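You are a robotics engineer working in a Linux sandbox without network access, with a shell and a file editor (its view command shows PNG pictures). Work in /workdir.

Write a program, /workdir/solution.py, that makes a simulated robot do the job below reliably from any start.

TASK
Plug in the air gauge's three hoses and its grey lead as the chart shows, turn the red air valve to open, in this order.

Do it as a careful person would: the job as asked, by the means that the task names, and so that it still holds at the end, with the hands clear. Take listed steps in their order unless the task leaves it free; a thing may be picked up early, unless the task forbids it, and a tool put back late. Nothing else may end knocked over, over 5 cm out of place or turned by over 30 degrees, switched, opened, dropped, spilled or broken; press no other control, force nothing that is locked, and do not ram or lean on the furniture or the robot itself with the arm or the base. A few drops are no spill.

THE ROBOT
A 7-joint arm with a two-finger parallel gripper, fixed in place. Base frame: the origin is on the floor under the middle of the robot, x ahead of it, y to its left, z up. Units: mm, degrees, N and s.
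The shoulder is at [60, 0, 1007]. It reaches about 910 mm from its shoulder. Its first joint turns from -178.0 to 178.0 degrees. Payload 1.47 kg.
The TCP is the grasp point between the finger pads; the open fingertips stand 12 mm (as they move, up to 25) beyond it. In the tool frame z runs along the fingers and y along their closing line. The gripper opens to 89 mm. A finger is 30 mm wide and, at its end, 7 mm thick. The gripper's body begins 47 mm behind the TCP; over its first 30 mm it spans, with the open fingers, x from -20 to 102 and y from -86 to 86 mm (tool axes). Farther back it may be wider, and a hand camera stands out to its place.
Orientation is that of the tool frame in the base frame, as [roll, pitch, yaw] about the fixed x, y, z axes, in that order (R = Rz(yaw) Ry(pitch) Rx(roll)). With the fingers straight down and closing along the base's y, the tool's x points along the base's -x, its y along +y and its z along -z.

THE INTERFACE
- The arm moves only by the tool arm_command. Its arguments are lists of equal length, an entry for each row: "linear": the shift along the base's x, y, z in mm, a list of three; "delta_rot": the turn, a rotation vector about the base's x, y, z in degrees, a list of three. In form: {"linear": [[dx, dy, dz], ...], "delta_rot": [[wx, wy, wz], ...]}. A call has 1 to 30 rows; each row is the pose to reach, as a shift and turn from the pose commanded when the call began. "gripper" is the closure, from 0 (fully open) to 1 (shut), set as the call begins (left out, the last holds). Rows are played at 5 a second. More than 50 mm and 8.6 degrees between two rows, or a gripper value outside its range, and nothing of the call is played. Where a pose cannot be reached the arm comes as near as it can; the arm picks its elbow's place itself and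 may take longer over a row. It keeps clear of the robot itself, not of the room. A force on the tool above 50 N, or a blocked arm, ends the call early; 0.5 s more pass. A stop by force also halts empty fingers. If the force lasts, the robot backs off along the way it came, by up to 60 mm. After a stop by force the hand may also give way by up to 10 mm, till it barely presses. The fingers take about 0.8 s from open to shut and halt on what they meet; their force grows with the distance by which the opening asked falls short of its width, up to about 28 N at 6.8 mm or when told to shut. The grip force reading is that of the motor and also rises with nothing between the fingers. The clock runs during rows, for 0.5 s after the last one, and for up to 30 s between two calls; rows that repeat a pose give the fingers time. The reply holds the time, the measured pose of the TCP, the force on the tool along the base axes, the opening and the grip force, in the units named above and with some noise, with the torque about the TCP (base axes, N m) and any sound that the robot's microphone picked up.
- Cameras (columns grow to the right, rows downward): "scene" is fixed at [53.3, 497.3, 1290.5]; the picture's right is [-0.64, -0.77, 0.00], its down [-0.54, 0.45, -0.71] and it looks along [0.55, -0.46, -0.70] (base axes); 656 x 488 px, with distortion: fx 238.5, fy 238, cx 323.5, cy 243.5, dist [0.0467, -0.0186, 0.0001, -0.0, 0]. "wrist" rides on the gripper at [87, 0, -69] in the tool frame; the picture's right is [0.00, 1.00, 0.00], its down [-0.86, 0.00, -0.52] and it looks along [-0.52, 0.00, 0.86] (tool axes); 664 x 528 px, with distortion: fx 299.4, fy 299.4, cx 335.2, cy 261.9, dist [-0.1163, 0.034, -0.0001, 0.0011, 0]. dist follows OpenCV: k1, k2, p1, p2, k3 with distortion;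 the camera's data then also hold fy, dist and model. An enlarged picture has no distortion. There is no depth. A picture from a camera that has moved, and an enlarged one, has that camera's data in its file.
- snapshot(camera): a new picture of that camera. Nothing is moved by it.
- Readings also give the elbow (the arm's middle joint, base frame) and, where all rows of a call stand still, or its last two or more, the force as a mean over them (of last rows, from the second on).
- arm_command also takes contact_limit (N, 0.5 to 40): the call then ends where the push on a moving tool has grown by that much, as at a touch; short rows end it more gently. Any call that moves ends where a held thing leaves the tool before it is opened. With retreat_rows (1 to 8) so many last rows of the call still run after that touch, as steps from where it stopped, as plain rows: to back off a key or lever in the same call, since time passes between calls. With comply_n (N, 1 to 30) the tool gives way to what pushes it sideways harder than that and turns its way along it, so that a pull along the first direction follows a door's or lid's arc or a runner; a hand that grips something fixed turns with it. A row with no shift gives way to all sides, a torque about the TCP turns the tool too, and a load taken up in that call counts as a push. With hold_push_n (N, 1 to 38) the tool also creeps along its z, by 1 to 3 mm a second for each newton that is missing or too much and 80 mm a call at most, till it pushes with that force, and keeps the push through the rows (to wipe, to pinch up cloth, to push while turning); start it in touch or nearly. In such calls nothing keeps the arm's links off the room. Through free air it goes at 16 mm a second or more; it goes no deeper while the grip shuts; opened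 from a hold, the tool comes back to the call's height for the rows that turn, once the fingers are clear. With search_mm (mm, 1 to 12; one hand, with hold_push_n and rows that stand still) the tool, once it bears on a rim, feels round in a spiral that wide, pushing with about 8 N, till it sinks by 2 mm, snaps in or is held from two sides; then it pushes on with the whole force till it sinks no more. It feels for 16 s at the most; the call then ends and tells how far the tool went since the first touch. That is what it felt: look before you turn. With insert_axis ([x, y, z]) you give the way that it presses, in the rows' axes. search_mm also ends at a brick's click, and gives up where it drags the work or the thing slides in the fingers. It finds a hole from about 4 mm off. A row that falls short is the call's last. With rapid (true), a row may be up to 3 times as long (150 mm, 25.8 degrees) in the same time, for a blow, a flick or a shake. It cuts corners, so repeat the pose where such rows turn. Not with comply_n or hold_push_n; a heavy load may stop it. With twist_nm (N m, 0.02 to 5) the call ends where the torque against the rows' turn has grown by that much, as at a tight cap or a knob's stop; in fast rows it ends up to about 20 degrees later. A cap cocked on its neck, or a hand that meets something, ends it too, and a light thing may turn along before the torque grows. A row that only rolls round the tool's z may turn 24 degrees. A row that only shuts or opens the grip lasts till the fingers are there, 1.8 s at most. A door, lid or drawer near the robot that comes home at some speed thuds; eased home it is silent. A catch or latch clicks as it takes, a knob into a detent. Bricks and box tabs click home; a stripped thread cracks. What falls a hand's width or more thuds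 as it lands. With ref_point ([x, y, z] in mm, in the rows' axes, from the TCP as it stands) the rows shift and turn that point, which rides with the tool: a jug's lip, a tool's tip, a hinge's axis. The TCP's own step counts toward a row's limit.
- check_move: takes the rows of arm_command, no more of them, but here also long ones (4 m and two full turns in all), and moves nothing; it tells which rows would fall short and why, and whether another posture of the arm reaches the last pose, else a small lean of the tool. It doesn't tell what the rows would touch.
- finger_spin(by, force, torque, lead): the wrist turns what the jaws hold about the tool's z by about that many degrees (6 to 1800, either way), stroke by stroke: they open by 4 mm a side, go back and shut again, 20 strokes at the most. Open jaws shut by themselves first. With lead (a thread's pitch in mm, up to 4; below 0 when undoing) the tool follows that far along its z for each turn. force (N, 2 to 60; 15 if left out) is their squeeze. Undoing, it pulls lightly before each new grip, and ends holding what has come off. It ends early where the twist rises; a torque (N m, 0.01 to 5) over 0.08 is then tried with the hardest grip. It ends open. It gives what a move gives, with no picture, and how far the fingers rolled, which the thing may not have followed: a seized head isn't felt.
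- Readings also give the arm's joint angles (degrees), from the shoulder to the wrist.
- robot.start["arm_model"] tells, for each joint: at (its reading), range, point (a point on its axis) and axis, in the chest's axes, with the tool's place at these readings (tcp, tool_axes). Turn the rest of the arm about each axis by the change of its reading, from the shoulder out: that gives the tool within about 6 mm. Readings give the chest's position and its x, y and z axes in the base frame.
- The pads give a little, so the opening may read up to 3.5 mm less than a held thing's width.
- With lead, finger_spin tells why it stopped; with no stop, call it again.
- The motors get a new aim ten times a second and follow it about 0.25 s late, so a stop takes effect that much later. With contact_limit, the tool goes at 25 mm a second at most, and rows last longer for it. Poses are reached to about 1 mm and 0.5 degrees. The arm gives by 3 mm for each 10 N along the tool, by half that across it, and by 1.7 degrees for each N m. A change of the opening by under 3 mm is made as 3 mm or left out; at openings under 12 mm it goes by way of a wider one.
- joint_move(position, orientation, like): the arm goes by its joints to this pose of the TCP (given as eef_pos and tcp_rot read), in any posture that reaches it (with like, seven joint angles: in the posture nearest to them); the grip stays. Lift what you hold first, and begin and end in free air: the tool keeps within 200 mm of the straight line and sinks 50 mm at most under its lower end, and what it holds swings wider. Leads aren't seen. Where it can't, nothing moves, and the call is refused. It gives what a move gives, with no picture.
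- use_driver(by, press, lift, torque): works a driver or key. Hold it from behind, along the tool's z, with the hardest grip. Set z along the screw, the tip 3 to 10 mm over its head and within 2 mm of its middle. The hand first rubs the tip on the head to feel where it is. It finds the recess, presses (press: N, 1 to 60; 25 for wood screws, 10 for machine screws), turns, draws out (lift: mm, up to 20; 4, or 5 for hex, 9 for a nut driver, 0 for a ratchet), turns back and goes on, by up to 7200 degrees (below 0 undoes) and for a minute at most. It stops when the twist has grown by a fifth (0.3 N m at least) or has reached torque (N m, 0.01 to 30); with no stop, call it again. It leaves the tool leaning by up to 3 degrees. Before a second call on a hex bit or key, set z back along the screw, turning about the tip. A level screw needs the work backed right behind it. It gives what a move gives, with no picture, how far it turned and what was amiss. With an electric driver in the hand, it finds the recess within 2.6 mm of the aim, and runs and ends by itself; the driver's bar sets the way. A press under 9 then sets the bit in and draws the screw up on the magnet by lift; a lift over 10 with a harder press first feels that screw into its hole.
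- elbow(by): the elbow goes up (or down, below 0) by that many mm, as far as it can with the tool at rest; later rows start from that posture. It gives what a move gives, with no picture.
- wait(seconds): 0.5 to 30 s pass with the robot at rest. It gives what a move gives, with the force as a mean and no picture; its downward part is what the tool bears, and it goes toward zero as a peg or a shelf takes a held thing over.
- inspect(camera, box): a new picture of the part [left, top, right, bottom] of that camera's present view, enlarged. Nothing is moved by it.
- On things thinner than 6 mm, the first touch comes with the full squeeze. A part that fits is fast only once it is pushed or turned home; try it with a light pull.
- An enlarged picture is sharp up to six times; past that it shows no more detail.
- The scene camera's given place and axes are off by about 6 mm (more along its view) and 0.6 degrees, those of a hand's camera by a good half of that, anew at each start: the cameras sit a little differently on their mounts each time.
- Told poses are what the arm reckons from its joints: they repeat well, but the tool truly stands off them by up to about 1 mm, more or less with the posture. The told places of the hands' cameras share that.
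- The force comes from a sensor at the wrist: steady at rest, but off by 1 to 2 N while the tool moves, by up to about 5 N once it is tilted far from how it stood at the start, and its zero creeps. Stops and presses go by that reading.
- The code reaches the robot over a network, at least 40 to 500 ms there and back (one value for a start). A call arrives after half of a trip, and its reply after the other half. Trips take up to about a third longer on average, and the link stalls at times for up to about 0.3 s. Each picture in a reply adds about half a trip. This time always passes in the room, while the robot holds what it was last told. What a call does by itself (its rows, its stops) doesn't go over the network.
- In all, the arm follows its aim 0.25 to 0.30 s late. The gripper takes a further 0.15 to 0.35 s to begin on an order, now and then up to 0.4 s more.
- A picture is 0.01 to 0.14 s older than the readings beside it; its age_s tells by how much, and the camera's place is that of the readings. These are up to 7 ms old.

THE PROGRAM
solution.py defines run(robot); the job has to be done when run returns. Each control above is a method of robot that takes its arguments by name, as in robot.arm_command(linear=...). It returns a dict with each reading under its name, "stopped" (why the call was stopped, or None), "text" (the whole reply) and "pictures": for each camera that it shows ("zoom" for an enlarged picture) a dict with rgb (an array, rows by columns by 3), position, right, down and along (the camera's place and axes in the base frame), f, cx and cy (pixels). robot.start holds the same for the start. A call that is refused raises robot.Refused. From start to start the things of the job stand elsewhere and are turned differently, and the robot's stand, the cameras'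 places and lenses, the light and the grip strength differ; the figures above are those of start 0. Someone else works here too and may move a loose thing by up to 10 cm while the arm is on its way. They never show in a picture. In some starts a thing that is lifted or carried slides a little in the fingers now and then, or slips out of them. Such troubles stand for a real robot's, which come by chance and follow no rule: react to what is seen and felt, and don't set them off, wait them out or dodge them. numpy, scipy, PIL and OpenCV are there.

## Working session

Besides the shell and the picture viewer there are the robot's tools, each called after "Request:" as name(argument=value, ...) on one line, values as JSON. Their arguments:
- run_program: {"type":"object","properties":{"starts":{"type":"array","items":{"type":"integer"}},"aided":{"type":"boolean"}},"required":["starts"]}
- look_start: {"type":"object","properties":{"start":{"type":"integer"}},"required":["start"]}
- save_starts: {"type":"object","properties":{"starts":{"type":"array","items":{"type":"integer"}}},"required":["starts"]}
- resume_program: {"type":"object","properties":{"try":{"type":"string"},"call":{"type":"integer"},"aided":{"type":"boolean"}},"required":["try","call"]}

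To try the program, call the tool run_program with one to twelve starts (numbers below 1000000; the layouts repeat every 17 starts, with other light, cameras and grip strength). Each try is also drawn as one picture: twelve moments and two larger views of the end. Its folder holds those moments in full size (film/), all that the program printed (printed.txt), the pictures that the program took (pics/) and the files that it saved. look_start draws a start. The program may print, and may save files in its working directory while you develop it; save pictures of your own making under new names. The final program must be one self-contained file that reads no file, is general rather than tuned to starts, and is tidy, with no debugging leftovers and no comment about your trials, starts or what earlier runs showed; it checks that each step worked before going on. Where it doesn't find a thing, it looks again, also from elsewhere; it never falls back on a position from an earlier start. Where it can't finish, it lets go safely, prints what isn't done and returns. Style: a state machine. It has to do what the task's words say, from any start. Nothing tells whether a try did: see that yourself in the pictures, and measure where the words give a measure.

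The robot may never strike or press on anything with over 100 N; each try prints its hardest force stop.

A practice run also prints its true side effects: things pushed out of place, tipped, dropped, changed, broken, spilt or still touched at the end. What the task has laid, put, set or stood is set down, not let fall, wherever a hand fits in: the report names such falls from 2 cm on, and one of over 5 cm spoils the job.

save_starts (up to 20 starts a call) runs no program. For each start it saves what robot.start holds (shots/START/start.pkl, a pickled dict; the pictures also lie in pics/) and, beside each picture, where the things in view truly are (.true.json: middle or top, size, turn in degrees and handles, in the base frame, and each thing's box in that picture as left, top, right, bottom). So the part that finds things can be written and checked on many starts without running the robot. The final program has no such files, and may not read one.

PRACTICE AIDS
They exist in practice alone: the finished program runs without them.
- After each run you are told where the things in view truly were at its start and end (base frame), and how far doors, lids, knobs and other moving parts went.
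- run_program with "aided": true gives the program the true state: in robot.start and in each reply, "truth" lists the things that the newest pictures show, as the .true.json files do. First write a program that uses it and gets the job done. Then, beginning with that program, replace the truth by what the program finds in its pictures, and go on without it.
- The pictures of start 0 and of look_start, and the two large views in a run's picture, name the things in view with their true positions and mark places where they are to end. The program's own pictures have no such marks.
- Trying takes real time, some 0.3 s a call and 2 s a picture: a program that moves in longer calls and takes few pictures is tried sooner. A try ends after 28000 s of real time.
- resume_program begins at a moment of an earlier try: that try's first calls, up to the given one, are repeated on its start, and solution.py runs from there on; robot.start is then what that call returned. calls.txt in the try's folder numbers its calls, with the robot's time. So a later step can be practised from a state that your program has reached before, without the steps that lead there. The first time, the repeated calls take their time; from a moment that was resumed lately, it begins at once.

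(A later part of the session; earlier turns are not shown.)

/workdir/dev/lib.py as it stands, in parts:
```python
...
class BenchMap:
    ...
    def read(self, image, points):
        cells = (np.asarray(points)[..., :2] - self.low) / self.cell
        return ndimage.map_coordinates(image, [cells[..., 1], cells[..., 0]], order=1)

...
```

Request:
run_program(starts=[1,3,6,7], aided=true)

```text
start 1: the program ran to its end; ended at 2072 s after 1066 calls; force stops 0; side effects: none; picture: runs/013_start1/film.png
truly, at the start (base frame, mm): blue hose middle [370.0, -171.0, 743.0]; blue hose plug middle [359.0, 63.0, 747.0], turned 3.0 degrees; blue hose plug middle [381.0, -405.0, 747.0], turned 3.0 degrees; red hose middle [424.0, -129.0, 743.0]; red hose plug middle [397.0, 103.0, 747.0], turned 6.0 degrees; red hose plug middle [449.0, -362.0, 747.0], turned 6.0 degrees; yellow hose middle [319.0, -400.0, 743.0]; yellow hose plug middle [309.0, -166.0, 747.0], turned 2.0 degrees; yellow hose plug middle [329.0, -634.0, 747.0], turned 2.0 degrees; grey lead middle [443.0, -470.0, 745.0]; grey lead plug middle [460.0, -239.0, 748.0], turned -12.0 degrees; grey lead plug middle [445.0, -704.0, 747.0], turned 1.0 degrees; red air valve middle [612.0, 26.0, 825.0], turned to 0.0 degrees (shut 0.0, open 90.0)
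truly, at the end (base frame, mm): blue hose middle [386.0, -69.0, 759.0]; blue hose plug middle [503.0, -167.0, 780.0], turned 90.0 degrees; red hose middle [355.0, -181.0, 754.0]; red hose plug middle [503.0, -75.0, 780.0], turned -90.0 degrees; red hose plug middle [419.0, -284.0, 750.0], turned 79.0 degrees; yellow hose middle [305.0, -276.0, 719.0]; yellow hose plug middle [503.0, -332.0, 780.0], turned -91.0 degrees; grey lead middle [343.0, -393.0, 752.0]; grey lead plug middle [322.0, -193.0, 748.0], turned -38.0 degrees; grey lead plug middle [503.0, -525.0, 780.0], turned 90.0 degrees; red air valve middle [612.0, 26.0, 825.0], turned to 0.0 degrees (shut 0.0, open 90.0); connection chart middle [802.0, -215.0, 918.0], turned -78.0 degrees
truly, parts that move: red air valve turns from 0 (shut) to 90 (open) degrees: 0 at the start, 0 to 0 on the way, 0 at the end
carry: lost the plug on the way
insert: the pin did not find the socket
shift: the fingers shut on nothing
insert: the plug did not take
insert: the pin did not find the socket
pick: no clear hold on the plug
insert: the pin did not find the socket
insert: the pin did not find the socket
carry: lost the plug on the way
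insert: the pin did not find the socket
insert: the plug did not take
insert: the pin did not find the socket
insert: the pin did not find the socket
insert: the plug did not take
insert: the pin did not find the socket
insert: the pin did not find the socket
insert: the pin did not find the socket
insert: the pin did not find the socket
insert: the pin did not find the socket
insert: the pin did not find the socket
insert: the pin did not find the socket
insert: the pin did not find the socket
insert: the pin did not find the socket
insert: the pin did not find the socket
insert: the pin did not find the socket
insert: the pin did not find the socket
insert: the pin did not find the socket
insert: the pin did not find the socket

start 3: the program ran to its end; ended at 1890 s after 1029 calls; force stops 1, the hardest at 50 N; side effects: none; picture: runs/013_start3/film.png
truly, at the start (base frame, mm): blue hose middle [441.0, 168.0, 743.0]; blue hose plug middle [271.0, 328.0, 747.0], turned 47.0 degrees; blue hose plug middle [611.0, 7.0, 747.0], turned 47.0 degrees; red hose middle [405.0, 329.0, 743.0]; red hose plug middle [219.0, 470.0, 747.0], turned 53.0 degrees; red hose plug middle [591.0, 187.0, 747.0], turned 53.0 degrees; yellow hose middle [572.0, -52.0, 743.0]; yellow hose plug middle [417.0, 123.0, 747.0], turned 42.0 degrees; yellow hose plug middle [728.0, -227.0, 747.0], turned 42.0 degrees; grey lead middle [689.0, 23.0, 743.0]; grey lead plug middle [495.0, 153.0, 747.0], turned 56.0 degrees; grey lead plug middle [884.0, -107.0, 747.0], turned 56.0 degrees; red air valve middle [450.0, 486.0, 825.0], turned to 0.0 degrees (shut 0.0, open 90.0)
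truly, at the end (base frame, mm): blue hose middle [253.0, 244.0, 722.0]; blue hose plug middle [373.0, 409.0, 780.0], turned -45.0 degrees; blue hose plug middle [210.0, 158.0, 550.0], turned -39.0 degrees; red hose middle [263.0, 228.0, 718.0]; red hose plug middle [439.0, 334.0, 779.0], turned -47.0 degrees; red hose plug middle [177.0, 176.0, 545.0], turned -47.0 degrees; yellow hose middle [566.0, 38.0, 759.0]; yellow hose plug middle [622.0, 152.0, 779.0], turned -46.0 degrees; yellow hose plug middle [692.0, 90.0, 780.0], turned 136.0 degrees; grey lead middle [596.0, 32.0, 758.0]; grey lead plug middle [587.0, 195.0, 780.0], turned -45.0 degrees; grey lead plug middle [762.0, 20.0, 780.0], turned 133.0 degrees; red air valve middle [450.0, 486.0, 825.0], turned to 0.0 degrees (shut 0.0, open 90.0)
truly, parts that move: red air valve turns from 0 (shut) to 90 (open) degrees: 0 at the start, 0 to 0 on the way, 0 at the end
insert: the plug did not take
insert: the plug did not take
insert: the plug did not take
insert: the plug did not take
insert: the plug did not take
insert: the plug did not take
insert: the plug did not take
insert: the plug did not take
insert: the plug did not take
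insert: the plug did not take
insert: the plug did not take
insert: the plug did not take
insert: the plug did not take

start 6: the program ran to its end; ended at 2231 s after 1368 calls; force stops 0; side effects: none; picture: runs/013_start6/film.png
truly, at the start (base frame, mm): blue hose middle [216.0, 534.0, 743.0]; blue hose plug middle [-17.0, 531.0, 747.0], turned 89.0 degrees; blue hose plug middle [450.0, 552.0, 747.0], turned 97.0 degrees; red hose middle [78.0, 480.0, 743.0]; red hose plug middle [-156.0, 462.0, 747.0], turned 94.0 degrees; red hose plug middle [311.0, 497.0, 747.0], turned 94.0 degrees; yellow hose middle [533.0, 396.0, 743.0]; yellow hose plug middle [299.0, 386.0, 747.0], turned 92.0 degrees; yellow hose plug middle [767.0, 406.0, 747.0], turned 92.0 degrees; grey lead middle [452.0, 511.0, 743.0]; grey lead plug middle [223.0, 461.0, 747.0], turned 102.0 degrees; grey lead plug middle [681.0, 560.0, 747.0], turned 102.0 degrees; red air valve middle [24.0, 662.0, 825.0], turned to 0.0 degrees (shut 0.0, open 90.0)
truly, at the end (base frame, mm): blue hose middle [137.0, 434.0, 758.0]; blue hose plug middle [26.0, 546.0, 779.0], turned 2.0 degrees; blue hose plug middle [218.0, 553.0, 780.0], turned -180.0 degrees; red hose middle [163.0, 441.0, 759.0]; red hose plug middle [124.0, 545.0, 779.0], turned -3.0 degrees; red hose plug middle [273.0, 553.0, 780.0], turned -180.0 degrees; yellow hose middle [423.0, 427.0, 760.0]; yellow hose plug middle [382.0, 546.0, 780.0], turned -2.0 degrees; yellow hose plug middle [475.0, 553.0, 780.0], turned -179.0 degrees; grey lead middle [449.0, 445.0, 759.0]; grey lead plug middle [328.0, 553.0, 780.0], turned 0.0 degrees; grey lead plug middle [575.0, 552.0, 780.0], turned -180.0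 degrees; red air valve middle [26.0, 662.0, 825.0], turned to 90.0 degrees (shut 0.0, open 90.0)
truly, parts that move: red air valve turns from 0 (shut) to 90 (open) degrees: 0 at the start, 0 to 90 on the way, 90 at the end
insert: the plug did not take
insert: the plug did not take
carry: lost the plug on the way
insert: the plug did not take
insert: the plug did not take
insert: the plug did not take
insert: the plug did not take
insert: the plug did not take
insert: the plug did not take
insert: the plug did not take
insert: the plug did not take
insert: the plug did not take
insert: the plug did not take
insert: the plug did not take
insert: the plug did not take
insert: the plug did not take
insert: the plug did not take
insert: the plug did not take
insert: the plug did not take
insert: the plug did not take

start 7: the program ran to its end; ended at 951 s after 533 calls; force stops 0; side effects: none; picture: runs/013_start7/film.png
truly, at the start (base frame, mm): blue hose middle [432.0, 176.0, 743.0]; blue hose plug middle [265.0, 340.0, 747.0], turned 46.0 degrees; blue hose plug middle [599.0, 12.0, 747.0], turned 46.0 degrees; red hose middle [429.0, 314.0, 743.0]; red hose plug middle [268.0, 484.0, 747.0], turned 43.0 degrees; red hose plug middle [589.0, 143.0, 747.0], turned 43.0 degrees; yellow hose middle [605.0, -77.0, 743.0]; yellow hose plug middle [428.0, 76.0, 747.0], turned 49.0 degrees; yellow hose plug middle [782.0, -230.0, 747.0], turned 49.0 degrees; grey lead middle [671.0, 61.0, 743.0]; grey lead plug middle [466.0, 172.0, 747.0], turned 61.0 degrees; grey lead plug middle [877.0, -51.0, 747.0], turned 61.0 degrees; red air valve middle [450.0, 486.0, 825.0], turned to 0.0 degrees (shut 0.0, open 90.0)
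truly, at the end (base frame, mm): blue hose middle [358.0, 259.0, 760.0]; blue hose plug middle [373.0, 408.0, 780.0], turned -44.0 degrees; blue hose plug middle [509.0, 272.0, 780.0], turned 135.0 degrees; red hose middle [411.0, 204.0, 758.0]; red hose plug middle [444.0, 338.0, 780.0], turned -46.0 degrees; red hose plug middle [548.0, 234.0, 780.0], turned 135.0 degrees; yellow hose middle [566.0, 43.0, 760.0]; yellow hose plug middle [626.0, 156.0, 780.0], turned -45.0 degrees; yellow hose plug middle [692.0, 90.0, 780.0], turned 135.0 degrees; grey lead middle [598.0, 32.0, 759.0]; grey lead plug middle [587.0, 195.0, 780.0], turned -44.0 degrees; grey lead plug middle [762.0, 20.0, 780.0], turned 135.0 degrees; red air valve middle [451.0, 485.0, 825.0], turned to 90.0 degrees (shut 0.0, open 90.0)
truly, parts that move: red air valve turns from 0 (shut) to 90 (open) degrees: 0 at the start, 0 to 90 on the way, 90 at the end
insert: the plug did not take
insert: the plug did not take
insert: the pin did not find the socket
insert: the plug did not take
```

```bash
cd /workdir; grep -n "TROUBLE\|== carry" runs/013_start7/log.txt | head -30; awk '/== carry/{c++} c>=1 && c<=3' runs/013_start7/log.txt | grep -v edge | cut -c1-190 | head -120
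```

```text
26:== carry readout A red [339 -47] -2 arc 0 [-2 9 13] open 28 clutter 0
55:!! TROUBLE insert the plug did not take
77:== carry readout AIR blue [439 -133] 0 arc 0 [0 9 0] open 28 clutter 0
107:!! TROUBLE insert the plug did not take
128:== carry readout KEY grey [238 -109] -164 arc 0 [196 9 0] open 28 clutter 0
186:== carry readout B yellow [237 -165] 178 arc 0 [178 9 0] open 28 clutter 20
194:!! TROUBLE insert the pin did not find the socket
215:== carry readout AIR blue [282 -171] 33 arc 0 [33 9 0] open 28 clutter 0
250:== carry readout A red [178 -198] 0 arc 0 [0 9 0] open 28 clutter 0
290:== carry ring gauge IN red [-121 -66] 150 arc 0 [150 9 0] open 28 clutter 0
345:== carry readout B yellow [312 -146] 131 arc 0 [131 9 0] open 28 clutter 0
389:== carry bore gauge IN yellow [714 -179] 13 arc 0 [13 9 0] open 28 clutter 0
435:== carry supply OUT blue [-93 -181] 152 arc 0 [152 9 0] open 28 clutter 0
474:== carry palm button IN grey [643 -4] 40 arc 0 [40 14 9] open 28 clutter 0
505:!! TROUBLE insert the plug did not take
526:== carry palm button IN grey [596 -125] 47 arc 0 [47 9 0] open 28 clutter 0
== carry readout A red [339 -47] -2 arc 0 [-2 9 13] open 28 clutter 0
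  #31 t68 [246.9 -42.0 40.1] [89.8 9.0 -0.1] F [-0.1 0.2 -0.0] w 15.4 d -9.3 J [55 -38 34 5] 
  #32 t69 [248.1 -41.0 39.7] [90.3 8.9 -0.1] F [-0.4 0.2 0.3] w 15.4 d -8.2 J [55 -38 34 4] 
  #33 t70 [247.3 -42.2 39.6] [89.8 8.9 -0.1] F [0.1 0.0 0.3] w 15.4 d -9.4 J [55 -38 34 5] 
  #34 t71 [247.2 -42.2 39.6] [89.8 8.9 -0.1] F [-0.0 -0.0 0.2] w 15.4 d -9.4 J [55 -38 34 5] 
   #35 in-hand truth-est (along,left,up) [ 1.2 -0.1 -0.1] tilt 90 yaw 1
== insert
  #36 t73 [247.2 -42.2 39.6] [89.8 8.9 -0.1] F [-0.0 0.1 0.2] w 15.4 d -9.4 J [55 -38 34 5] 
  #37 t76 [249.7 -28.8 39.2] [89.7 8.2 -0.2] F [1.2 -1.9 0.0] w 15.4 d 4.0 J [53 -38 36 5] stopped in row 9: the force on the tool changed by as much as was asked; the commanded pose now lie
  #38 t79 [249.6 -24.2 39.9] [89.8 6.9 -0.1] F [1.6 -6.3 0.3] w 15.4 d 8.6 J [53 -38 39 5] stopped in row 4: it sank and bears again, or is held from two sides; the commanded pose is now the
  #39 t80 [249.6 -24.2 39.9] [89.8 6.9 -0.1] F [-0.2 -1.0 -0.2] w 15.4 d 8.6 J [53 -38 39 5] 
  #40 t82 [249.7 -24.2 40.0] [89.8 6.6 -0.0] F [-1.3 -7.8 2.9] w 15.4 d 8.6 J [53 -38 39 5] 
  #41 t83 [249.7 -24.2 40.0] [89.8 6.3 0.0] F [-1.9 -12.4 4.7] w 15.4 d 8.6 J [53 -38 40 5] 
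  #42 t85 [249.6 -24.1 40.2] [89.6 5.9 0.0] F [-0.8 -14.1 2.6] w 15.4 d 8.7 J [53 -37 40 5] 
  #43 t86 [249.6 -24.0 40.2] [89.6 5.8 -0.0] F [-0.8 -16.4 3.4] w 15.4 d 8.8 J [52 -37 41 5] 
  #44 t88 [249.6 -23.6 40.4] [89.6 5.5 0.1] F [-0.8 -20.0 3.5] w 15.4 d 9.2 J [52 -37 41 5] 
  #45 t89 [249.6 -23.5 40.5] [89.5 5.1 0.1] F [-1.1 -23.5 3.5] w 15.4 d 9.3 J [52 -37 42 5] 
  #46 t90 [249.5 -23.4 40.6] [89.4 4.9 0.1] F [0.0 -24.3 2.2] w 15.4 d 9.4 J [52 -37 42 5] 
  #47 t92 [249.5 -23.4 40.3] [89.5 4.6 0.2] F [-1.3 -28.2 2.2] w 15.4 d 9.4 J [52 -37 43 5] 
  #48 t93 [249.3 -23.1 41.1] [89.4 6.2 0.0] F [2.0 -3.2 -8.5] w 15.4 d 9.7 J [53 -37 40 5] 
  #49 t95 [249.4 -23.2 41.0] [89.5 6.4 0.0] F [0.6 -4.2 -4.0] w 15.4 d 9.6 J [53 -37 40 5] 
  #50 t96 [249.4 -23.3 40.8] [89.6 6.8 -0.1] F [1.1 -2.3 -2.5] w 15.4 d 9.5 J [53 -37 39 5] 
  #51 t98 [249.4 -23.3 40.7] [89.6 7.0 -0.2] F [1.9 -1.0 -1.2] w 15.4 d 9.5 J [53 -38 38 5] 
  #52 t99 [249.5 -23.5 40.6] [89.7 7.0 -0.1] F [1.0 -0.8 -0.6] w 15.4 d 9.3 J [53 -38 38 5] 
  #53 t100 [249.6 -23.5 40.6] [89.8 7.2 -0.1] F [0.6 2.2 -1.3] w 15.4 d 9.3 J [53 -38 38 5] 
  #54 t102 [249.6 -23.8 40.5] [89.8 7.3 -0.1] F [0.8 4.5 -2.3] w 15.4 d 9.0 J [53 -38 38 5] 
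  #55 t103 [249.7 -25.1 40.4] [89.8 7.3 -0.1] F [0.4 3.2 -0.2] w 15.4 d 7.7 J [53 -37 38 5] 
  #56 t104 [249.6 -25.5 40.4] [89.8 7.3 -0.1] F [0.1 3.2 0.0] w 15.4 d 7.3 J [53 -37 38 5] 
  #57 t106 [249.6 -26.9 40.6] [89.9 7.3 0.0] F [-1.0 3.0 0.1] w 15.4 d 5.8 J [53 -37 38 4] 
!! TROUBLE insert the plug did not take
== recover
  #58 t108 [249.7 -46.0 38.7] [89.8 6.9 -0.1] F [-0.3 0.0 -0.3] w 15.4  J [54 -36 36 3] 
  #59 t110 [255.8 -115.4 16.1] [89.9 9.9 -0.7] F [3.3 -1.8 24.3] w 14.4  J [57 -36 22 -1] 
== let_go
  #60 t113 [255.9 -115.4 15.7] [89.8 9.9 -0.6] F [-0.4 -0.4 -0.5] w 26.2  J [56 -36 22 -1] 
  #61 t114 [249.9 -120.9 98.7] [89.9 8.9 -0.2] F [-0.2 -0.3 -0.1] w 26.2  J [99 -19 36 -12] 
== look
  #62 t117 [-40.1 -172.2 226.6] [90.3 16.2 0.2] F [-0.3 -0.3 -0.4] w 89.0  J [156 -26 56 40] 
  #63 t122 [-39.9 -172.6 226.6] [90.1 16.0 0.1] F [-0.5 -0.5 -0.2] w 89.0  J [-34 -35 60 47] 
  #65 t126 [269.8 -172.8 225.5] [90.2 16.2 0.3] F [-0.3 -0.1 -0.4] w 89.0  J [-59 -51 71 7] 
  #67 t128 [580.5 -172.9 225.7] [89.9 16.2 -0.1] F [-0.3 -0.4 0.0] w 89.0  J [-87 -55 81 -28] 
  #68 t132 [580.4 -173.0 225.2] [89.9 16.2 -0.1] F [-0.4 -0.2 -0.4] w 89.0  J [-21 25 66 -72] 
== choose
== pick readout AIR blue [440 -132] 1 arc 0 [1 9 0] open 28 clutter 0
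  #70 t137 [367.9 -133.1 95.1] [0.5 11.8 0.1] F [-0.4 -0.4 -0.3] w 27.5  J [-23 -11 37 63] 
  #72 t139 [433.0 -132.4 26.5] [0.6 9.2 -0.1] F [-0.7 -0.2 -0.1] w 27.5  J [-20 2 31 48] 
  #73 t140 [432.7 -132.5 26.6] [0.6 9.3 -0.1] F [-0.6 -0.2 -0.2] w 27.5  J [-20 2 31 48] 
  #74 t144 [433.3 -133.1 0.8] [0.5 9.2 -0.1] F [0.1 -0.0 0.6] w 27.5  J [-19 3 27 48] stopped in row 12: the force on the tool changed by as much as was asked; the commanded pose now lies on
  #75 t146 [433.4 -133.1 1.1] [0.6 9.3 -0.1] F [0.1 0.3 0.6] w 16.6  J [-19 3 27 48] 
   #76 in-hand truth-est (along,left,up) [ 2.4 -0.2  0.1] tilt 90 yaw 0
== carry readout AIR blue [439 -133] 0 arc 0 [0 9 0] open 28 clutter 0
  #77 t151 [192.0 -40.3 34.4] [89.8 9.2 0.0] F [0.3 0.0 -0.2] w 14.4 d -8.6 J [3 4 24 -18] 
  #78 t152 [192.9 -40.6 35.8] [89.8 9.2 0.0] F [0.2 -0.3 -0.4] w 14.4 d -8.9 J [3 4 24 -18] 
  #79 t154 [192.1 -40.5 35.9] [90.3 9.2 0.0] F [0.2 0.1 -0.1] w 14.4 d -8.8 J [4 4 24 -19] 
  #80 t155 [192.2 -40.4 35.8] [90.3 9.2 0.0] F [0.3 -0.1 -0.3] w 14.4 d -8.7 J [4 4 24 -19] 
   #81 in-hand truth-est (along,left,up) [ 2.8 -0.7 -4.6] tilt 90 yaw 0
== insert
  #82 t157 [192.2 -40.4 35.8] [90.3 9.2 0.0] F [0.3 0.0 -0.2] w 14.4 d -8.7 J [4 4 24 -19] 
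  #83 t159 [192.9 -31.9 33.7] [89.8 9.7 -0.0] F [0.1 -1.1 0.4] w 14.4 d -0.3 J [4 4 24 -18] stopped in row 8: the force on the tool changed by as much as was asked; the commanded pose now li
  #84 t170 [193.8 -23.5 39.7] [90.2 6.3 3.5] F [-0.9 -7.8 0.6] w 14.4 d 8.4 J [5 6 33 -21] stopped in row 4: it sank and bears again, or is held from two sides; the commanded pose is now the
  #85 t171 [193.9 -23.6 39.6] [90.2 6.3 3.5] F [0.1 -0.9 -0.2] w 14.4 d 8.3 J [5 6 33 -21] 
  #86 t173 [193.8 -23.6 39.7] [90.2 6.0 3.6] F [-0.4 -6.8 3.0] w 14.4 d 8.4 J [5 6 33 -21] 
  #87 t174 [193.8 -23.6 39.9] [90.2 5.7 3.6] F [-0.6 -10.5 3.4] w 14.4 d 8.4 J [5 6 34 -21] 
  #88 t175 [193.8 -23.4 40.0] [90.1 5.3 3.7] F [-0.7 -13.6 3.5] w 14.4 d 8.5 J [5 6 34 -21] 
  #89 t177 [193.8 -23.4 40.1] [90.1 5.2 3.7] F [-0.8 -15.9 4.4] w 14.4 d 8.7 J [5 6 35 -21] 
  #90 t178 [193.9 -23.3 40.5] [90.1 4.8 3.8] F [-0.6 -17.7 3.0] w 14.4 d 8.7 J [5 6 35 -21] 
  #91 t180 [193.9 -23.1 40.5] [90.0 4.7 3.7] F [0.2 -19.8 3.8] w 14.4 d 8.9 J [5 6 35 -20] 
  #92 t181 [193.9 -23.1 40.7] [90.1 4.3 3.8] F [-0.9 -23.3 4.3] w 14.4 d 9.0 J [5 6 36 -20] 
  #93 t183 [193.7 -23.0 40.8] [89.9 3.9 3.8] F [0.2 -25.1 2.3] w 14.4 d 9.1 J [5 5 37 -20] 
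  #94 t184 [193.6 -23.0 40.8] [89.9 3.8 3.9] F [0.1 -27.7 3.2] w 14.4 d 9.1 J [5 5 37 -20] 
  #95 t185 [193.6 -23.0 40.4] [89.9 4.8 3.6] F [2.6 -4.1 -10.8] w 14.4 d 9.0 J [5 6 35 -20] 
  #96 t187 [193.8 -22.9 40.1] [90.1 5.4 3.6] F [0.7 -4.3 -5.5] w 14.4 d 9.1 J [5 6 34 -21] 
  #97 t188 [193.8 -22.9 39.9] [90.2 5.7 3.6] F [0.4 -4.2 -2.7] w 14.4 d 9.0 J [5 6 34 -21] 
  #98 t190 [193.9 -23.0 39.8] [90.3 5.9 3.6] F [-1.0 -2.2 -3.7] w 14.4 d 9.0 J [5 6 33 -21] 
  #99 t191 [193.8 -23.0 39.7] [90.2 6.1 3.5] F [-0.2 -1.0 -3.2] w 14.4 d 8.9 J [5 6 33 -21] 
  #100 t192 [193.9 -23.4 39.8] [90.2 6.4 3.5] F [-0.1 0.9 -1.5] w 14.4 d 8.5 J [5 6 33 -21] 
  #101 t194 [193.9 -24.1 39.8] [90.2 6.4 3.5] F [0.0 1.3 -0.1] w 14.4 d 7.8 J [5 6 32 -22] 
  #102 t195 [193.8 -24.8 39.6] [90.2 6.5 3.5] F [-0.1 1.8 1.8] w 14.4 d 7.1 J [5 6 32 -22] 
  #103 t197 [193.8 -25.5 39.6] [90.2 6.5 3.5] F [0.1 2.9 0.7] w 14.4 d 6.4 J [5 7 32 -22] 
  #104 t198 [193.9 -29.1 39.8] [90.2 6.2 3.6] F [-0.0 -0.7 2.5] w 14.4 d 2.9 J [5 7 32 -22] 
!! TROUBLE insert the plug did not take
== recover
  #105 t200 [193.9 -42.1 39.7] [90.2 6.3 3.5] F [0.3 -0.3 0.2] w 14.4 d -10.2 J [6 7 31 -22] 
  #106 t202 [194.4 -119.9 6.7] [90.1 9.0 0.1] F [0.0 -1.0 5.1] w 14.4  J [5 8 15 -26] 
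== let_go
  #107 t205 [194.2 -120.0 6.8] [90.1 9.0 0.2] F [-0.1 -0.1 0.9] w 26.2  J [5 8 15 -26] 
  #108 t206 [193.9 -120.4 107.2] [90.2 9.3 -0.0] F [0.3 -0.1 0.3] w 26.2  J [5 7 34 -24] 
== look
  #109 t209 [-40.0 -172.9 225.8] [89.6 16.1 0.1] F [0.3 0.0 0.3] w 89.0  J [26 15 52 6] 
  #111 t212 [270.2 -172.5 226.0] [90.3 16.1 -0.1] F [0.3 -0.4 0.2] w 89.0  J [-11 5 50 -36] 
  #113 t215 [579.7 -172.5 225.3] [89.9 15.6 0.2] F [0.3 0.1 0.1] w 89.0  J [-28 28 67 -74] 
== choose
== pick readout KEY grey [237 -109] -164 arc 0 [196 9 0] open 28 clutter 0
  #115 t220 [307.9 -89.6 95.4] [195.7 12.2 -0.1] F [0.1 -0.3 0.5] w 28.2  J [-8 12 61 -146] 
  #117 t222 [243.2 -107.2 25.6] [195.6 8.9 -0.1] F [0.0 0.1 0.6] w 28.2  J [-5 12 43 -140] 
  #118 t224 [244.0 -106.9 26.7] [195.6 8.9 -0.2] F [0.2 -0.1 0.5] w 28.2  J [-5 12 43 -141] 
  #119 t225 [244.0 -106.9 26.6] [195.6 8.9 -0.2] F [0.2 0.0 0.5] w 28.2  J [-5 12 43 -141] 
  #120 t228 [244.1 -107.0 0.9] [195.6 8.9 -0.1] F [-0.1 -0.4 0.5] w 28.2  J [-4 13 40 -142] stopped in row 12: the force on the tool changed by as much as was asked; the commanded pose now l
  #121 t231 [244.2 -106.9 1.4] [195.6 8.9 -0.2] F [0.2 -0.0 1.1] w 16.3  J [-4 13 40 -142] 
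   #122 in-hand truth-est (along,left,up) [-0.5  0.7 -0.1] tilt 89 yaw 0
== carry readout KEY grey [238 -109] -164 arc 0 [196 9 0] open 28 clutter 0
  #123 t237 [302.7 -41.1 34.7] [89.9 9.1 0.4] F [0.1 0.1 -0.0] w 16.6 d -8.6 J [-16 20 31 -43] 
  #124 t238 [301.5 -41.2 36.2] [89.9 9.1 -0.1] F [0.0 -0.0 -0.2] w 16.6 d -8.7 J [-17 20 30 -42] 
  #125 t239 [302.6 -41.6 34.8] [90.4 8.6 -0.1] F [0.1 0.0 -0.2] w 16.3 d -9.0 J [-17 19 31 -42] 
  #126 t240 [302.9 -42.0 35.6] [89.7 9.1 -0.1] F [0.1 0.2 -0.0] w 16.3 d -9.6 J [-17 20 30 -42] 
   #127 in-hand truth-est (along,left,up) [-0.2 -0.9  0.7] tilt 89 yaw 0
== insert
  #128 t242 [302.9 -42.0 35.6] [89.7 9.1 -0.1] F [0.0 0.1 -0.1] w 16.3 d -9.6 J [-17 20 30 -42] 
  #129 t245 [303.5 -27.0 34.5] [89.5 8.8 -0.1] F [1.1 -4.7 -0.4] w 16.3 d 5.5 J [-16 20 32 -41] 
  #130 t246 [303.6 -26.9 34.5] [89.5 8.8 -0.1] F [1.0 -4.7 -0.4] w 16.3 d 5.6 J [-16 20 32 -41] 
  #131 t248 [303.6 -23.4 34.1] [89.6 8.8 -0.1] F [0.5 -3.7 -0.6] w 16.3 d 9.1 J [-16 20 32 -41] 
  #132 t249 [303.8 -22.8 34.4] [89.6 8.7 0.0] F [-0.7 -7.4 1.1] w 16.3 d 9.7 J [-16 20 32 -40] 
  #133 t250 [303.4 -22.1 34.4] [89.5 8.5 0.0] F [-0.5 -11.0 2.5] w 16.3 d 10.4 J [-16 19 33 -40] 
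  #134 t252 [303.4 -21.7 34.5] [89.4 8.3 0.1] F [-0.4 -12.8 2.4] w 16.3 d 10.8 J [-16 19 33 -40] 
  #135 t253 [303.6 -21.3 34.6] [89.4 8.2 0.1] F [-0.8 -14.6 3.0] w 16.3 d 11.3 J [-16 19 33 -40] 
  #136 t255 [303.5 -16.9 34.5] [89.4 8.3 0.1] F [0.4 -10.8 -0.5] w 16.3 d 15.6 J [-16 19 33 -40]  heard: snap
  #137 t256 [303.6 -17.0 34.4] [89.5 8.6 -0.1] F [2.0 -1.5 -4.0] w 16.3 d 15.6 J [-16 19 33 -40] 
  #138 t258 [303.7 -17.0 34.3] [89.6 8.7 -0.1] F [0.9 -2.2 -4.0] w 16.3 d 15.5 J [-16 19 32 -40] 
  #139 t259 [303.7 -16.8 34.3] [89.7 9.0 -0.1] F [0.1 -2.1 -1.6] w 16.3 d 15.6 J [-16 20 32 -40] 
  #140 t260 [303.7 -16.9 34.2] [89.7 9.2 -0.2] F [0.3 2.1 -1.3] w 16.3 d 15.6 J [-16 20 32 -40] 
```

```bash
cd /workdir
cat > dev/ins.py <<'E'
import sys,re
for d in sys.argv[1:]:
    L=open(d+'/log.txt').read().split('\n'); print(d)
    idx=[i for i,l in enumerate(L) if l.startswith('== carry')]
    for i in idx:
        j=next((k for k in range(i+1,len(L)) if L[k].startswith(('== let_go','== recover'))),len(L)); B=L[i:j]
        pre=[l for l in L[i-3:i] if 'in-hand' in l]; post=[l for l in B if 'in-hand' in l]
        g=lambda l: re.sub(r'.*up\) ','',l[-1]).replace('tilt ','t').replace('yaw ','y') if l else ''
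        w0=[re.search(r' w ([\d.]+)',l).group(1) for l in L[i-3:i] if ' w ' in l]
        k=next((k for k,l in enumerate(B) if l.startswith('== insert')),None)
        res=next((l[18:] for l in B if 'TROUBLE' in l),'OK')
        s=''
        if k is not None:
            R=[re.search(r'\[(.*?)\] \[(.*?)\] F \[(.*?)\] w ([\d.]+) (?:d ([-\d.]+))?',l) for l in B[k+1:] if l.startswith('  #')]
            R=[([float(x) for x in m.group(1).split()],[float(x) for x in m.group(2).split()],[float(x) for x in m.group(3).split()],m.group(4),m.group(5)) for m in R]
            top=min(R,key=lambda r:r[2][1])
            s='w%s d1 %s %s max F%s ang%s d%s dx%.1f dz%.1f %s'%(R[0][3],R[1][4],'SRCH' if any('sank' in l or 'search' in l or 'felt' in l for l in B) else '',top[2],top[1],top[4],top[0][0]-R[0][0][0],top[0][2]-R[0][0][2],'snap' if any('snap' in l for l in B) else '')
        h=B[0].split()
        print(' ',re.search(r'#\d+',B[1]).group(0),re.sub(r'== carry | arc 0| open.*','',B[0]).replace('readout ','').replace('gauge ',''),'w',w0[-1] if w0 else '',g(pre),'>',g(post),s,res[:22])
E
python3 dev/ins.py runs/013_start{7,6} | cut -c1-250; python3 dev/ins.py runs/013_start{3,1} | cut -c1-250 | awk 'NR<14 || (NR>21 && NR<40)'
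```

```text
runs/013_start7
  #31 A red [339 -47] -2 [-2 9 13] w 15.7 [1.9 0.5 0.5] t90 y2 > [ 1.2 -0.1 -0.1] t90 y1 w15.4 d1 4.0 SRCH max F[-1.3, -28.2, 2.2] ang[89.5, 4.6, 0.2] d9.4 dx2.3 dz0.7  the plug did not take
  #77 AIR blue [439 -133] 0 [0 9 0] w 16.6 [ 2.4 -0.2  0.1] t90 y0 > [ 2.8 -0.7 -4.6] t90 y0 w14.4 d1 -0.3 SRCH max F[0.1, -27.7, 3.2] ang[89.9, 3.8, 3.9] d9.1 dx1.4 dz5.0  the plug did not take
  #123 KEY grey [238 -109] -164 [196 9 0] w 16.3 [-0.5  0.7 -0.1] t89 y0 > [-0.2 -0.9  0.7] t89 y0 w16.3 d1 5.5  max F[-0.8, -14.6, 3.0] ang[89.4, 8.2, 0.1] d11.3 dx0.7 dz-1.0 snap OK
  #177 B yellow [237 -165] 178 [178 9 0] w 16.3 [-0.2 -0.3  3. ] t79 y0 > [-0.4 -0.7  2.5] t79 y1 w16.3 d1 4.4  max F[0.4, -0.9, 0.4] ang[89.9, 9.0, 0.1] d3.9 dx0.1 dz-0.3  the pin did not find t
  #201 AIR blue [282 -171] 33 [33 9 0] w 16.3 [ 2.  0. -0.] t90 y0 > [ 2.5 -0.8  0.4] t90 y0 w16.3 d1 3.5  max F[-1.2, -17.1, -0.4] ang[90.2, 7.3, -1.8] d10.0 dx1.3 dz-2.0 snap OK
  #233 A red [178 -198] 0 [0 9 0] w 16.3 [ 2.8 -0.5 -0.2] t90 y0 > [ 2.7 -0.9 -0.1] t91 y0 w16.3 d1 4.8  max F[0.3, -16.4, 2.5] ang[89.8, 8.3, 0.2] d9.2 dx0.6 dz-1.1 snap OK
  #270 ring IN red [-121 -66] 150 [150 9 0] w 16.6 [ 0.4 -0.9  0. ] t90 y-1 > [ 1.4 -0.3  0.2] t90 y0 w16.3 d1 4.8  max F[-0.1, -17.2, 3.4] ang[89.9, 8.0, -0.2] d11.3 dx1.3 dz-0.4 snap OK
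  #321 B yellow [312 -146] 131 [131 9 0] w 16.3 [ 0.4 -0.7 -0.1] t90 y0 > [ 1.1 -0.8  0.5] t90 y0 w16.3 d1 4.9  max F[-0.9, -17.7, 1.8] ang[89.5, 8.1, 0.3] d10.3 dx1.0 dz-1.2 snap OK
  #362 bore IN yellow [714 -179] 13 [13 9 0] w 16.3 [ 2.8 -0.5  0.1] t90 y1 > [ 2.8 -0.6  1.1] t92 y0 w16.3 d1 -0.6 SRCH max F[-2.0, -17.6, 2.6] ang[89.4, 6.3, -0.2] d9.0 dx0.6 dz-1.9 snap OK
  #405 supply OUT blue [-93 -181] 152 [152 9 0] w 16.3 [ 0.8 -0.  -0.1] t90 y0 > [ 0.9 -0.9 -0.2] t90 y0 w16.3 d1 5.4  max F[1.1, -16.2, 2.2] ang[89.9, 7.7, 0.0] d11.1 dx1.6 dz-0.7 snap OK
  #441 palm button IN grey [643 -4] 40 [40 14 9] w 16.3 [ 2.4 -1.3  0.7] t90 y0 > [1.4 0.6 0.6] t90 y3 w15.4 d1 -0.2 SRCH max F[-2.2, -27.7, 1.2] ang[88.7, 9.5, -3.2] d9.0 dx1.1 dz0.4  the plug did not take
  #488 palm button IN grey [596 -125] 47 [47 9 0] w 16.3 [ 2.7 -0.4  0.1] t90 y0 > [ 1.7 -0.4  0.4] t90 y0 w16.3 d1 5.3  max F[-1.3, -13.8, 1.2] ang[89.8, 8.0, 0.2] d8.0 dx1.0 dz-1.4 snap OK
runs/013_start6
  #77 A red [283 -73] 8 [8 9 0] w 16.8 [ 1.1 -0.1 -0.3] t90 y0 > [ 0.4  0.  -0.5] t90 y-1 w16.8 d1 2.5 SRCH max F[-1.1, -27.9, 2.1] ang[88.6, 5.0, 0.6] d10.6 dx-1.2 dz2.2  the plug did not take
  #122 AIR blue [404 -110] 3 [3 9 0] w 16.1 [ 0.5 -0.9  0.3] t90 y-3 > [ 0.5 -1.  -0.2] t90 y-3 w16.1 d1 2.4 SRCH max F[-0.2, -26.9, 2.1] ang[89.4, 4.7, 1.5] d11.0 dx-2.2 dz1.8 snap OK
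  #163 B yellow [276 -179] -177 [183 9 0] w 16.4 [ 2.1 -0.2 -0.4] t90 y-1 > [ 1.4 -0.8 -0.4] t90 y1 w16.4 d1 0.5 SRCH max F[-2.4, -29.1, 3.4] ang[88.7, 5.4, 1.4] d8.5 dx-1.5 dz3.0  the plug did not take
  #222 KEY grey [176 -174] -173 [187 9 0] w 16.4 [ 1.7  0.2 -0.3] t90 y0 > [ 1.7 -0.7 -0.6] t90 y1 w16.8 d1 1.2 SRCH max F[-1.9, -21.2, 3.0] ang[89.3, 6.3, 1.3] d9.8 dx-0.2 dz1.9 snap OK
  #264 B yellow [358 -23] 94 [94 9 0] w 17.1 [ 4.8  0.1 31.5] t92 y1 >   ost the plug on the wa
  #281 supply OUT blue [-127 -67] 140 [140 9 0] w 15.0 [2.2 0.1 0.3] t90 y2 > [ 2.3  0.5 -0.4] t90 y2 w15.0 d1 1.3 SRCH max F[0.0, -27.1, 2.8] ang[90.2, 3.0, 0.1] d8.5 dx-0.1 dz2.9  the plug did not take
  #339 A red [290 -139] 15 [15 9 0] w 16.4 [ 0.7  0.2 -0.4] t90 y0 > [ 0.5 -0.7  0.4] t90 y0 w16.4 d1 1.7 SRCH max F[-1.2, -28.0, 3.1] ang[89.5, 5.0, 1.0] d10.3 dx0.0 dz2.4  the plug did not take
  #399 supply OUT blue [2 -121] 114 [115 9 0] w 16.4 [ 1.9 -0.6  0.6] t88 y0 > [ 2.7 -0.3  1.1] t88 y1 w16.4 d1 1.5 SRCH max F[0.5, -31.2, 4.4] ang[90.7, 6.2, -0.2] d9.2 dx-0.4 dz2.3  the plug did not take
  #442 A red [295 -128] 45 [45 9 0] w 16.4 [ 1.  -0.1 -0.5] t90 y0 > [ 1.3 -0.2  1. ] t92 y0 w16.4 d1 4.2  max F[-0.4, -17.9, 2.8] ang[89.5, 7.6, 0.3] d10.0 dx-0.5 dz-0.2 snap OK
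  #479 ring IN red [-132 -111] 157 [157 9 0] w 16.4 [ 1.5  0.1 -0.4] t90 y0 > [ 1.5 -0.  -0.2] t90 y0 w16.8 d1 0.7 SRCH max F[-0.3, -30.9, 5.4] ang[89.8, 5.3, 0.2] d9.2 dx-0.3 dz3.0  the plug did not take
  #521 ring IN red [1 -151] 128 [128 9 0] w 16.8 [1.8 0.3 0.8] t85 y1 > [ 1.3 -0.1  0.9] t85 y0 w16.8 d1 3.7 SRCH max F[-0.6, -31.7, 5.3] ang[89.8, 6.0, 0.4] d9.0 dx0.0 dz0.4  the plug did not take
  #561 ring IN red [-6 -164] 134 [134 9 0] w 16.8 [ 1.5 -0.5  0.6] t85 y0 > [ 1.7 -0.2  0.8] t85 y1 w16.8 d1 0.7 SRCH max F[-0.3, -28.6, 3.6] ang[89.9, 5.5, 0.6] d7.2 dx0.0 dz3.0  OK
  #598 supply OUT blue [29 -114] 140 [140 9 0] w 16.4 [ 2.7 -0.3 -0.4] t90 y0 > [ 2.2 -0.9  0. ] t90 y0 w16.4 d1 0.2 SRCH max F[-0.3, -27.2, 3.7] ang[90.3, 5.1, -0.4] d8.4 dx-0.2 dz3.3  OK
  #652 B yellow [382 -103] 120 [120 9 0] w 16.4 [ 2.3 -0.  -0.5] t89 y-1 > [ 1.6 -0.4  0.5] t89 y0 w16.4 d1 1.1 SRCH max F[-2.7, -29.7, 2.4] ang[89.0, 5.7, 1.9] d7.8 dx-1.7 dz2.4  the plug did not take
  #715 bore IN yellow [591 -190] 45 [45 9 0] w 16.8 [ 1.4 -0.5  0.5] t91 y1 > [1.1 0.  0.4] t91 y0 w16.4 d1 3.5  max F[-5.6, -16.5, -1.6] ang[90.4, 7.1, -3.3] d9.7 dx0.9 dz0.4 snap OK
  #756 B yellow [360 -113] 82 [82 9 0] w 16.4 [ 2.  -0.5  0.5] t88 y0 > [ 1.4 -0.4 -0.1] t89 y0 w16.4 d1 0.9 SRCH max F[-2.6, -27.6, 3.7] ang[89.2, 5.6, 1.5] d7.8 dx-0.4 dz3.1  the plug did not take
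  #798 B yellow [353 -115] 93 [93 9 0] w 16.1 [ 1.3 -0.7  0.3] t90 y-2 > [ 1.4 -1.5  0.5] t90 y-2 w16.1 d1 0.7 SRCH max F[-1.3, -28.5, 2.4] ang[89.4, 4.1, 1.5] d9.3 dx-1.3 dz1.8  the plug did not take
  #844 B yellow [356 -114] 90 [90 9 0] w 16.4 [1.4 0.2 0.4] t91 y0 > [ 1.1  0.5 -0.4] t90 y0 w16.4 d1 2.1  max F[-2.2, -27.1, 2.5] ang[89.6, 7.0, -0.8] d10.3 dx-0.4 dz4.4  the plug did not take
  #902 palm button IN grey [541 -117] 46 [46 9 0] w 16.4 [ 0.8 -0.8 -0.5] t90 y-1 > [ 0.9 -0.2  0.2] t90 y0 w16.4 d1 1.9 SRCH max F[-3.4, -17.1, 2.2] ang[90.1, 6.5, -9.2] d9.9 dx0.0 dz2.5 snap OK
  #960 B yellow [263 -211] 140 [140 9 0] w 16.4 [ 2.   0.1 -0.6] t90 y0 > [ 2.1 -0.2  0.2] t90 y0 w16.4 d1 1.4 SRCH max F[-1.8, -29.3, 2.0] ang[89.3, 5.4, 1.0] d9.2 dx-0.6 dz2.2  the plug did not take
  #1005 B yellow [357 -114] 90 [90 9 0] w 16.4 [ 1.2 -0.4 -0.7] t89 y0 > [ 1.3 -0.  -0.4] t89 y0 w16.4 d1 1.1 SRCH max F[-1.9, -28.4, 2.3] ang[89.2, 5.3, 0.8] d8.3 dx-1.3 dz2.9  the plug did not take
  #1053 B yellow [358 -114] 90 [90 9 0] w 16.4 [ 2.  -0.4 -0.5] t89 y-1 > [ 1.8 -0.2  0.7] t88 y0 w16.4 d1 0.7 SRCH max F[-2.6, -29.0, 3.6] ang[89.2, 5.3, 1.1] d8.0 dx-0.8 dz2.7  the plug did not take
  #1097 B yellow [356 -114] 90 [90 9 0] w 16.4 [1.2 0.2 0.6] t89 y0 > [ 1.3 -0.1 -0.6] t89 y0 w16.4 d1 0.1 SRCH max F[-3.0, -27.4, 4.4] ang[89.9, 5.4, 1.3] d7.8 dx-0.2 dz2.7  the plug did not take
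  #1143 B yellow [359 -115] 89 [89 9 0] w 16.4 [ 2.  -0.6 -0.5] t89 y1 > [ 1.  -0.3  0.2] t89 y0 w16.4 d1 0.7 SRCH max F[-2.5, -31.4, 3.3] ang[89.4, 4.9, 1.7] d8.8 dx-0.7 dz2.4  the plug did not take
  #1192 B yellow [356 -115] 89 [89 9 0] w 16.8 [ 1.8 -0.4 -0.2] t89 y0 > [ 2.  -0.3 -0.2] t89 y0 w16.4 d1 1.3 SRCH max F[-2.8, -27.3, 4.3] ang[89.4, 5.4, 1.9] d7.9 dx-0.5 dz2.8  the plug did not take
  #1235 B yellow [357 -115] 90 [90 9 0] w 16.4 [ 2.1  0.2 -0.5] t89 y-1 > [ 1.1 -0.3  0.1] t89 y0 w16.4 d1 1.4 SRCH max F[-1.7, -27.1, 3.4] ang[89.2, 6.2, 1.4] d8.2 dx-0.5 dz3.1  the plug did not take
  #1277 B yellow [357 -113] 90 [90 9 0] w 16.4 [ 1.5  0.1 -0.3] t89 y0 > [ 1.9 -0.1 -0.3] t89 y0 w16.4 d1 0.1 SRCH max F[-1.3, -27.2, 1.2] ang[89.1, 5.3, 0.7] d7.9 dx-1.1 dz2.8  the plug did not take
  #1321 B yellow [358 -114] 90 [90 9 0] w 16.8 [ 1.8  0.4 -0.3] t89 y-1 > [ 1.9  0.4 -0.5] t89 y0 w16.4 d1 0.6 SRCH max F[-2.5, -30.8, 3.1] ang[88.9, 4.8, 1.0] d8.0 dx-0.2 dz3.0  OK
runs/013_start3
  #48 A red [186 -51] 27 [27 9 5] w 15.7 [-0.5  1.6  0.8] t90 y2 > [0.9 1.  0.4] t90 y1 w15.7 d1 2.1 SRCH max F[-1.0, -27.3, 4.2] ang[89.3, 4.7, 0.1] d8.3 dx-0.8 dz1.6  the plug did not take
  #91 AIR blue [451 -128] 2 [2 9 0] w 16.7 [-0.9  0.8 -0.4] t90 y0 > [ 0.9  0.5 -0.6] t90 y0 w16.7 d1 0.8 SRCH max F[-0.3, -28.0, 3.1] ang[89.5, 5.5, 1.3] d9.3 dx-1.7 dz2.2  the plug did not take
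  #134 B yellow [234 -178] 174 [174 9 0] w 16.4 [ 2.7 -0.1 -0.3] t90 y0 > [ 2.4  0.9 -0.2] t90 y0 w16.4 d1 -1.1 SRCH max F[-2.1, -27.9, 3.7] ang[88.9, 4.5, 2.1] d6.7 dx-1.9 dz3.4  the plug did not take
  #177 KEY grey [274 -124] -158 [202 9 0] w 16.7 [ 2.6 -0.4 -0.5] t90 y0 > [ 3.7  0.6 -0.1] t90 y0 w16.4 d1 -1.8 SRCH max F[-1.0, -21.4, 3.8] ang[89.1, 6.3, 0.8] d7.7 dx-1.6 dz2.6 snap OK
  #218 A red [275 -74] 44 [45 9 0] w 16.4 [ 0.2  0.9 -0.4] t90 y0 > [ 0.1  0.7 -0.1] t89 y0 w16.4 d1 0.4 SRCH max F[-1.2, -29.3, 3.3] ang[89.4, 5.1, 1.0] d9.1 dx-1.3 dz2.3  the plug did not take
  #261 AIR blue [238 -99] 59 [59 9 0] w 16.4 [-0.2  1.2 -0.3] t90 y0 > [0.4 1.1 0.2] t90 y0 w16.4 d1 1.4 SRCH max F[-0.3, -27.1, 2.6] ang[89.3, 4.9, 1.0] d9.0 dx-0.9 dz3.1  the plug did not take
  #304 B yellow [301 -192] 138 [138 9 0] w 16.7 [ 2.4  0.3 -0.4] t90 y1 > [1.8 1.3 0.1] t90 y0 w16.7 d1 0.3 SRCH max F[-1.1, -29.6, 2.3] ang[89.1, 4.9, 1.1] d7.9 dx-2.3 dz3.4  OK
  #348 bore IN yellow [709 -216] 5 [5 9 0] w 16.4 [ 0.2  0.9 -0.3] t90 y-1 > [1.6 0.2 0.3] t90 y-1 w16.4 d1 -0.2 SRCH max F[-2.6, -27.2, 2.8] ang[89.2, 4.8, 1.3] d8.3 dx-1.5 dz2.0  the plug did not take
  #410 bore IN yellow [463 -143] 130 [130 9 0] w 16.7 [0.9 0.1 0.6] t92 y1 > [ 1.   1.1 -0. ] t92 y0 w16.7 d1 3.8 SRCH max F[-2.1, -27.2, 2.2] ang[88.2, 2.3, 0.5] d9.7 dx-1.9 dz2.8  the plug did not take
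  #455 A red [290 -111] 50 [50 9 0] w 16.4 [-0.1  0.7 -0.4] t90 y1 > [ 1.2  0.6 -0.2] t90 y0 w16.4 d1 1.0 SRCH max F[0.1, -28.6, 2.1] ang[89.6, 5.6, 0.6] d9.5 dx-1.8 dz2.5  the plug did not take
  #498 AIR blue [266 -85] 46 [46 9 0] w 16.4 [-0.7  1.4 -0.6] t90 y0 > [0.5 0.8 0.2] t90 y0 w16.4 d1 0.6 SRCH max F[0.1, -29.9, 3.9] ang[89.7, 4.7, 1.4] d9.3 dx-0.8 dz1.7  the plug did not take
  #541 ring IN red [-118 -132] 161 [161 9 0] w 16.7 [ 2.4  0.4 -0.4] t90 y1 > [ 2.4  0.8 -0.4] t90 y0 w16.7 d1 -0.7 SRCH max F[-0.0, -30.5, 4.0] ang[90.1, 4.2, 0.8] d7.0 dx-0.7 dz2.9  the plug did not take
  #31 KEY grey [264 -55] 168 [168 9 -5] w 16.3 [ 0.8 -0.1  0.8] t86 y-1 >   ost the plug on the wa
  #51 AIR blue [425 -134] 2 [2 9 0] w 16.6 [ 0.3 -0.8 -0.2] t90 y0 > [-0.1 -0.5 -0.6] t90 y0 w16.3 d1 4.2  max F[-0.8, -2.7, 0.5] ang[90.0, 8.6, -0.1] d4.2 dx-1.4 dz-1.6  the pin did not find t
  #139 B yellow [172 -204] -178 [182 9 0] w 16.6 [ 1.9  0.3 -0.4] t90 y0 > [ 1.9 -0.   0.1] t90 y1 w16.6 d1 5.0  max F[-1.4, -16.6, 1.9] ang[89.6, 7.5, 0.5] d8.2 dx-0.6 dz-1.0 snap OK
  #179 KEY grey [261 -62] 168 [168 9 -5] w 15.2 [ 0.4 -0.3  1.4] t87 y-2 > [ 0.4 -0.3  1.4] t87 y-2 w15.2 d1 4.5  max F[-2.3, -28.0, 3.2] ang[89.1, 7.6, 0.5] d6.7 dx-1.2 dz-1.0  OK
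  #221 AIR blue [246 -108] 45 [45 9 0] w 16.6 [-0.3 -0.3 -0.3] t90 y0 > [-0.1 -0.3  0.5] t91 y0 w16.6 d1 4.7  max F[-0.0, -16.9, 3.1] ang[89.7, 8.5, 0.6] d10.0 dx-1.6 dz-1.1 snap OK
  #273 ring IN red [-39 -109] -178 [182 9 0] w 16.3 [ 0.9  0.4 -0.2] t90 y0 > [ 0.8  0.1 -2.5] t89 y2 w15.5 d1 -0.5 SRCH max F[0.1, -27.3, 2.2] ang[89.9, 4.4, 0.8] d7.5 dx0.3 dz2.7  the plug did not take
  #316 A red [481 -99] 24 [24 9 0] w 16.3 [-0.7 -0.5 -0.3] t90 y0 > [-1.   0.  -0.1] t90 y0 w16.3 d1 4.3  max F[-1.1, -2.2, -1.5] ang[90.0, 9.1, 0.0] d3.4 dx-0.5 dz-1.1  the pin did not find t
  #339 supply OUT blue [-118 -172] 155 [155 9 0] w 16.3 [ 0.5 -0.4 -0.4] t90 y0 > [ 0.5 -0.4 -0.5] t90 y0 w16.3 d1 5.0  max F[-0.2, -15.8, 3.0] ang[90.1, 7.6, 0.0] d8.8 dx-1.0 dz-0.3 snap OK
  #385 A red [258 -92] 112 [112 9 0] w 16.3 [ 0.2 -0.1  2.7] t76 y-1 > [ 0.  -0.4  2.8] t76 y0 w16.3 d1 1.3 SRCH max F[0.3, -7.8, 2.0] ang[87.6, 4.9, 0.3] d2.9 dx-2.2 dz4.6  the pin did not find t
  #426 ring IN red [71 -116] 120 [120 9 0] w 16.3 [ 1.3 -0.2  0.6] t90 y-1 > [1.2 0.4 0.5] t90 y0 w16.3 d1 4.4  max F[-0.7, -1.1, -0.7] ang[90.0, 8.9, -0.1] d2.0 dx-0.1 dz-0.9  the pin did not find t
  #452 ring IN red [95 -112] 97 [97 9 0] w 15.5 [-0.1 -0.4  0.6] t90 y0 > [-0.  -0.2  0.6] t90 y0 w15.2 d1 4.4  max F[0.8, -16.7, 2.0] ang[89.9, 8.0, 0.4] d9.8 dx-0.9 dz-1.4 snap OK
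  #504 A red [242 -124] 132 [132 9 0] w 16.3 [-0.8  0.2  4.8] t71 y2 >   ost the plug on the wa
  #522 A red [324 -90] 79 [79 9 0] w 16.3 [2.2 0.2 1.6] t82 y0 > [2.6 0.2 1.1] t82 y0 w16.3 d1 -0.6 SRCH max F[0.7, -7.6, 0.9] ang[87.9, 2.3, -0.0] d1.4 dx-2.1 dz3.8  the pin did not find t
  #548 A red [313 -92] 79 [79 9 0] w 16.3 [-1.2 -0.5  2.8] t76 y0 > [-0.6  0.2  2.6] t76 y0 w16.3 d1 2.2 SRCH max F[-1.1, -27.5, 3.5] ang[87.6, 2.2, 0.4] d5.1 dx-1.6 dz4.2  the plug did not take
  #593 palm button IN grey [568 -162] 30 [30 9 0] w 16.6 [-0.5 -0.5 -0.1] t90 y0 > [-0.9 -0.6 -0.3] t90 y0 w16.3 d1 4.5  max F[-1.8, -14.2, 0.8] ang[89.5, 8.0, -0.1] d9.8 dx-0.9 dz-1.1 snap OK
  #632 A red [308 -91] 87 [87 9 0] w 16.3 [-0.3 -0.5  2.7] t76 y1 > [ 0.1 -0.2  2.4] t76 y0 w16.3 d1 1.7 SRCH max F[0.5, -7.7, 1.2] ang[87.8, 1.9, 0.1] d3.4 dx-1.5 dz4.9  the pin did not find t
  #657 A red [315 -93] 79 [79 9 0] w 16.3 [-0.1  0.2  2.8] t76 y0 > [-1.4  1.2  2.5] t76 y0 w16.3 d1 2.4 SRCH max F[0.6, -7.7, 1.5] ang[88.7, 5.2, 0.0] d3.2 dx-1.1 dz3.9  the pin did not find t
  #681 A red [285 -96] 92 [92 9 0] w 16.3 [-0.9 -0.1  3. ] t75 y1 > [-0.7 -0.1  4. ] t77 y3 w16.3 d1 3.1  max F[-1.2, -27.9, 3.6] ang[89.6, 7.0, 0.1] d5.5 dx-1.0 dz1.5  the plug did not take
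```

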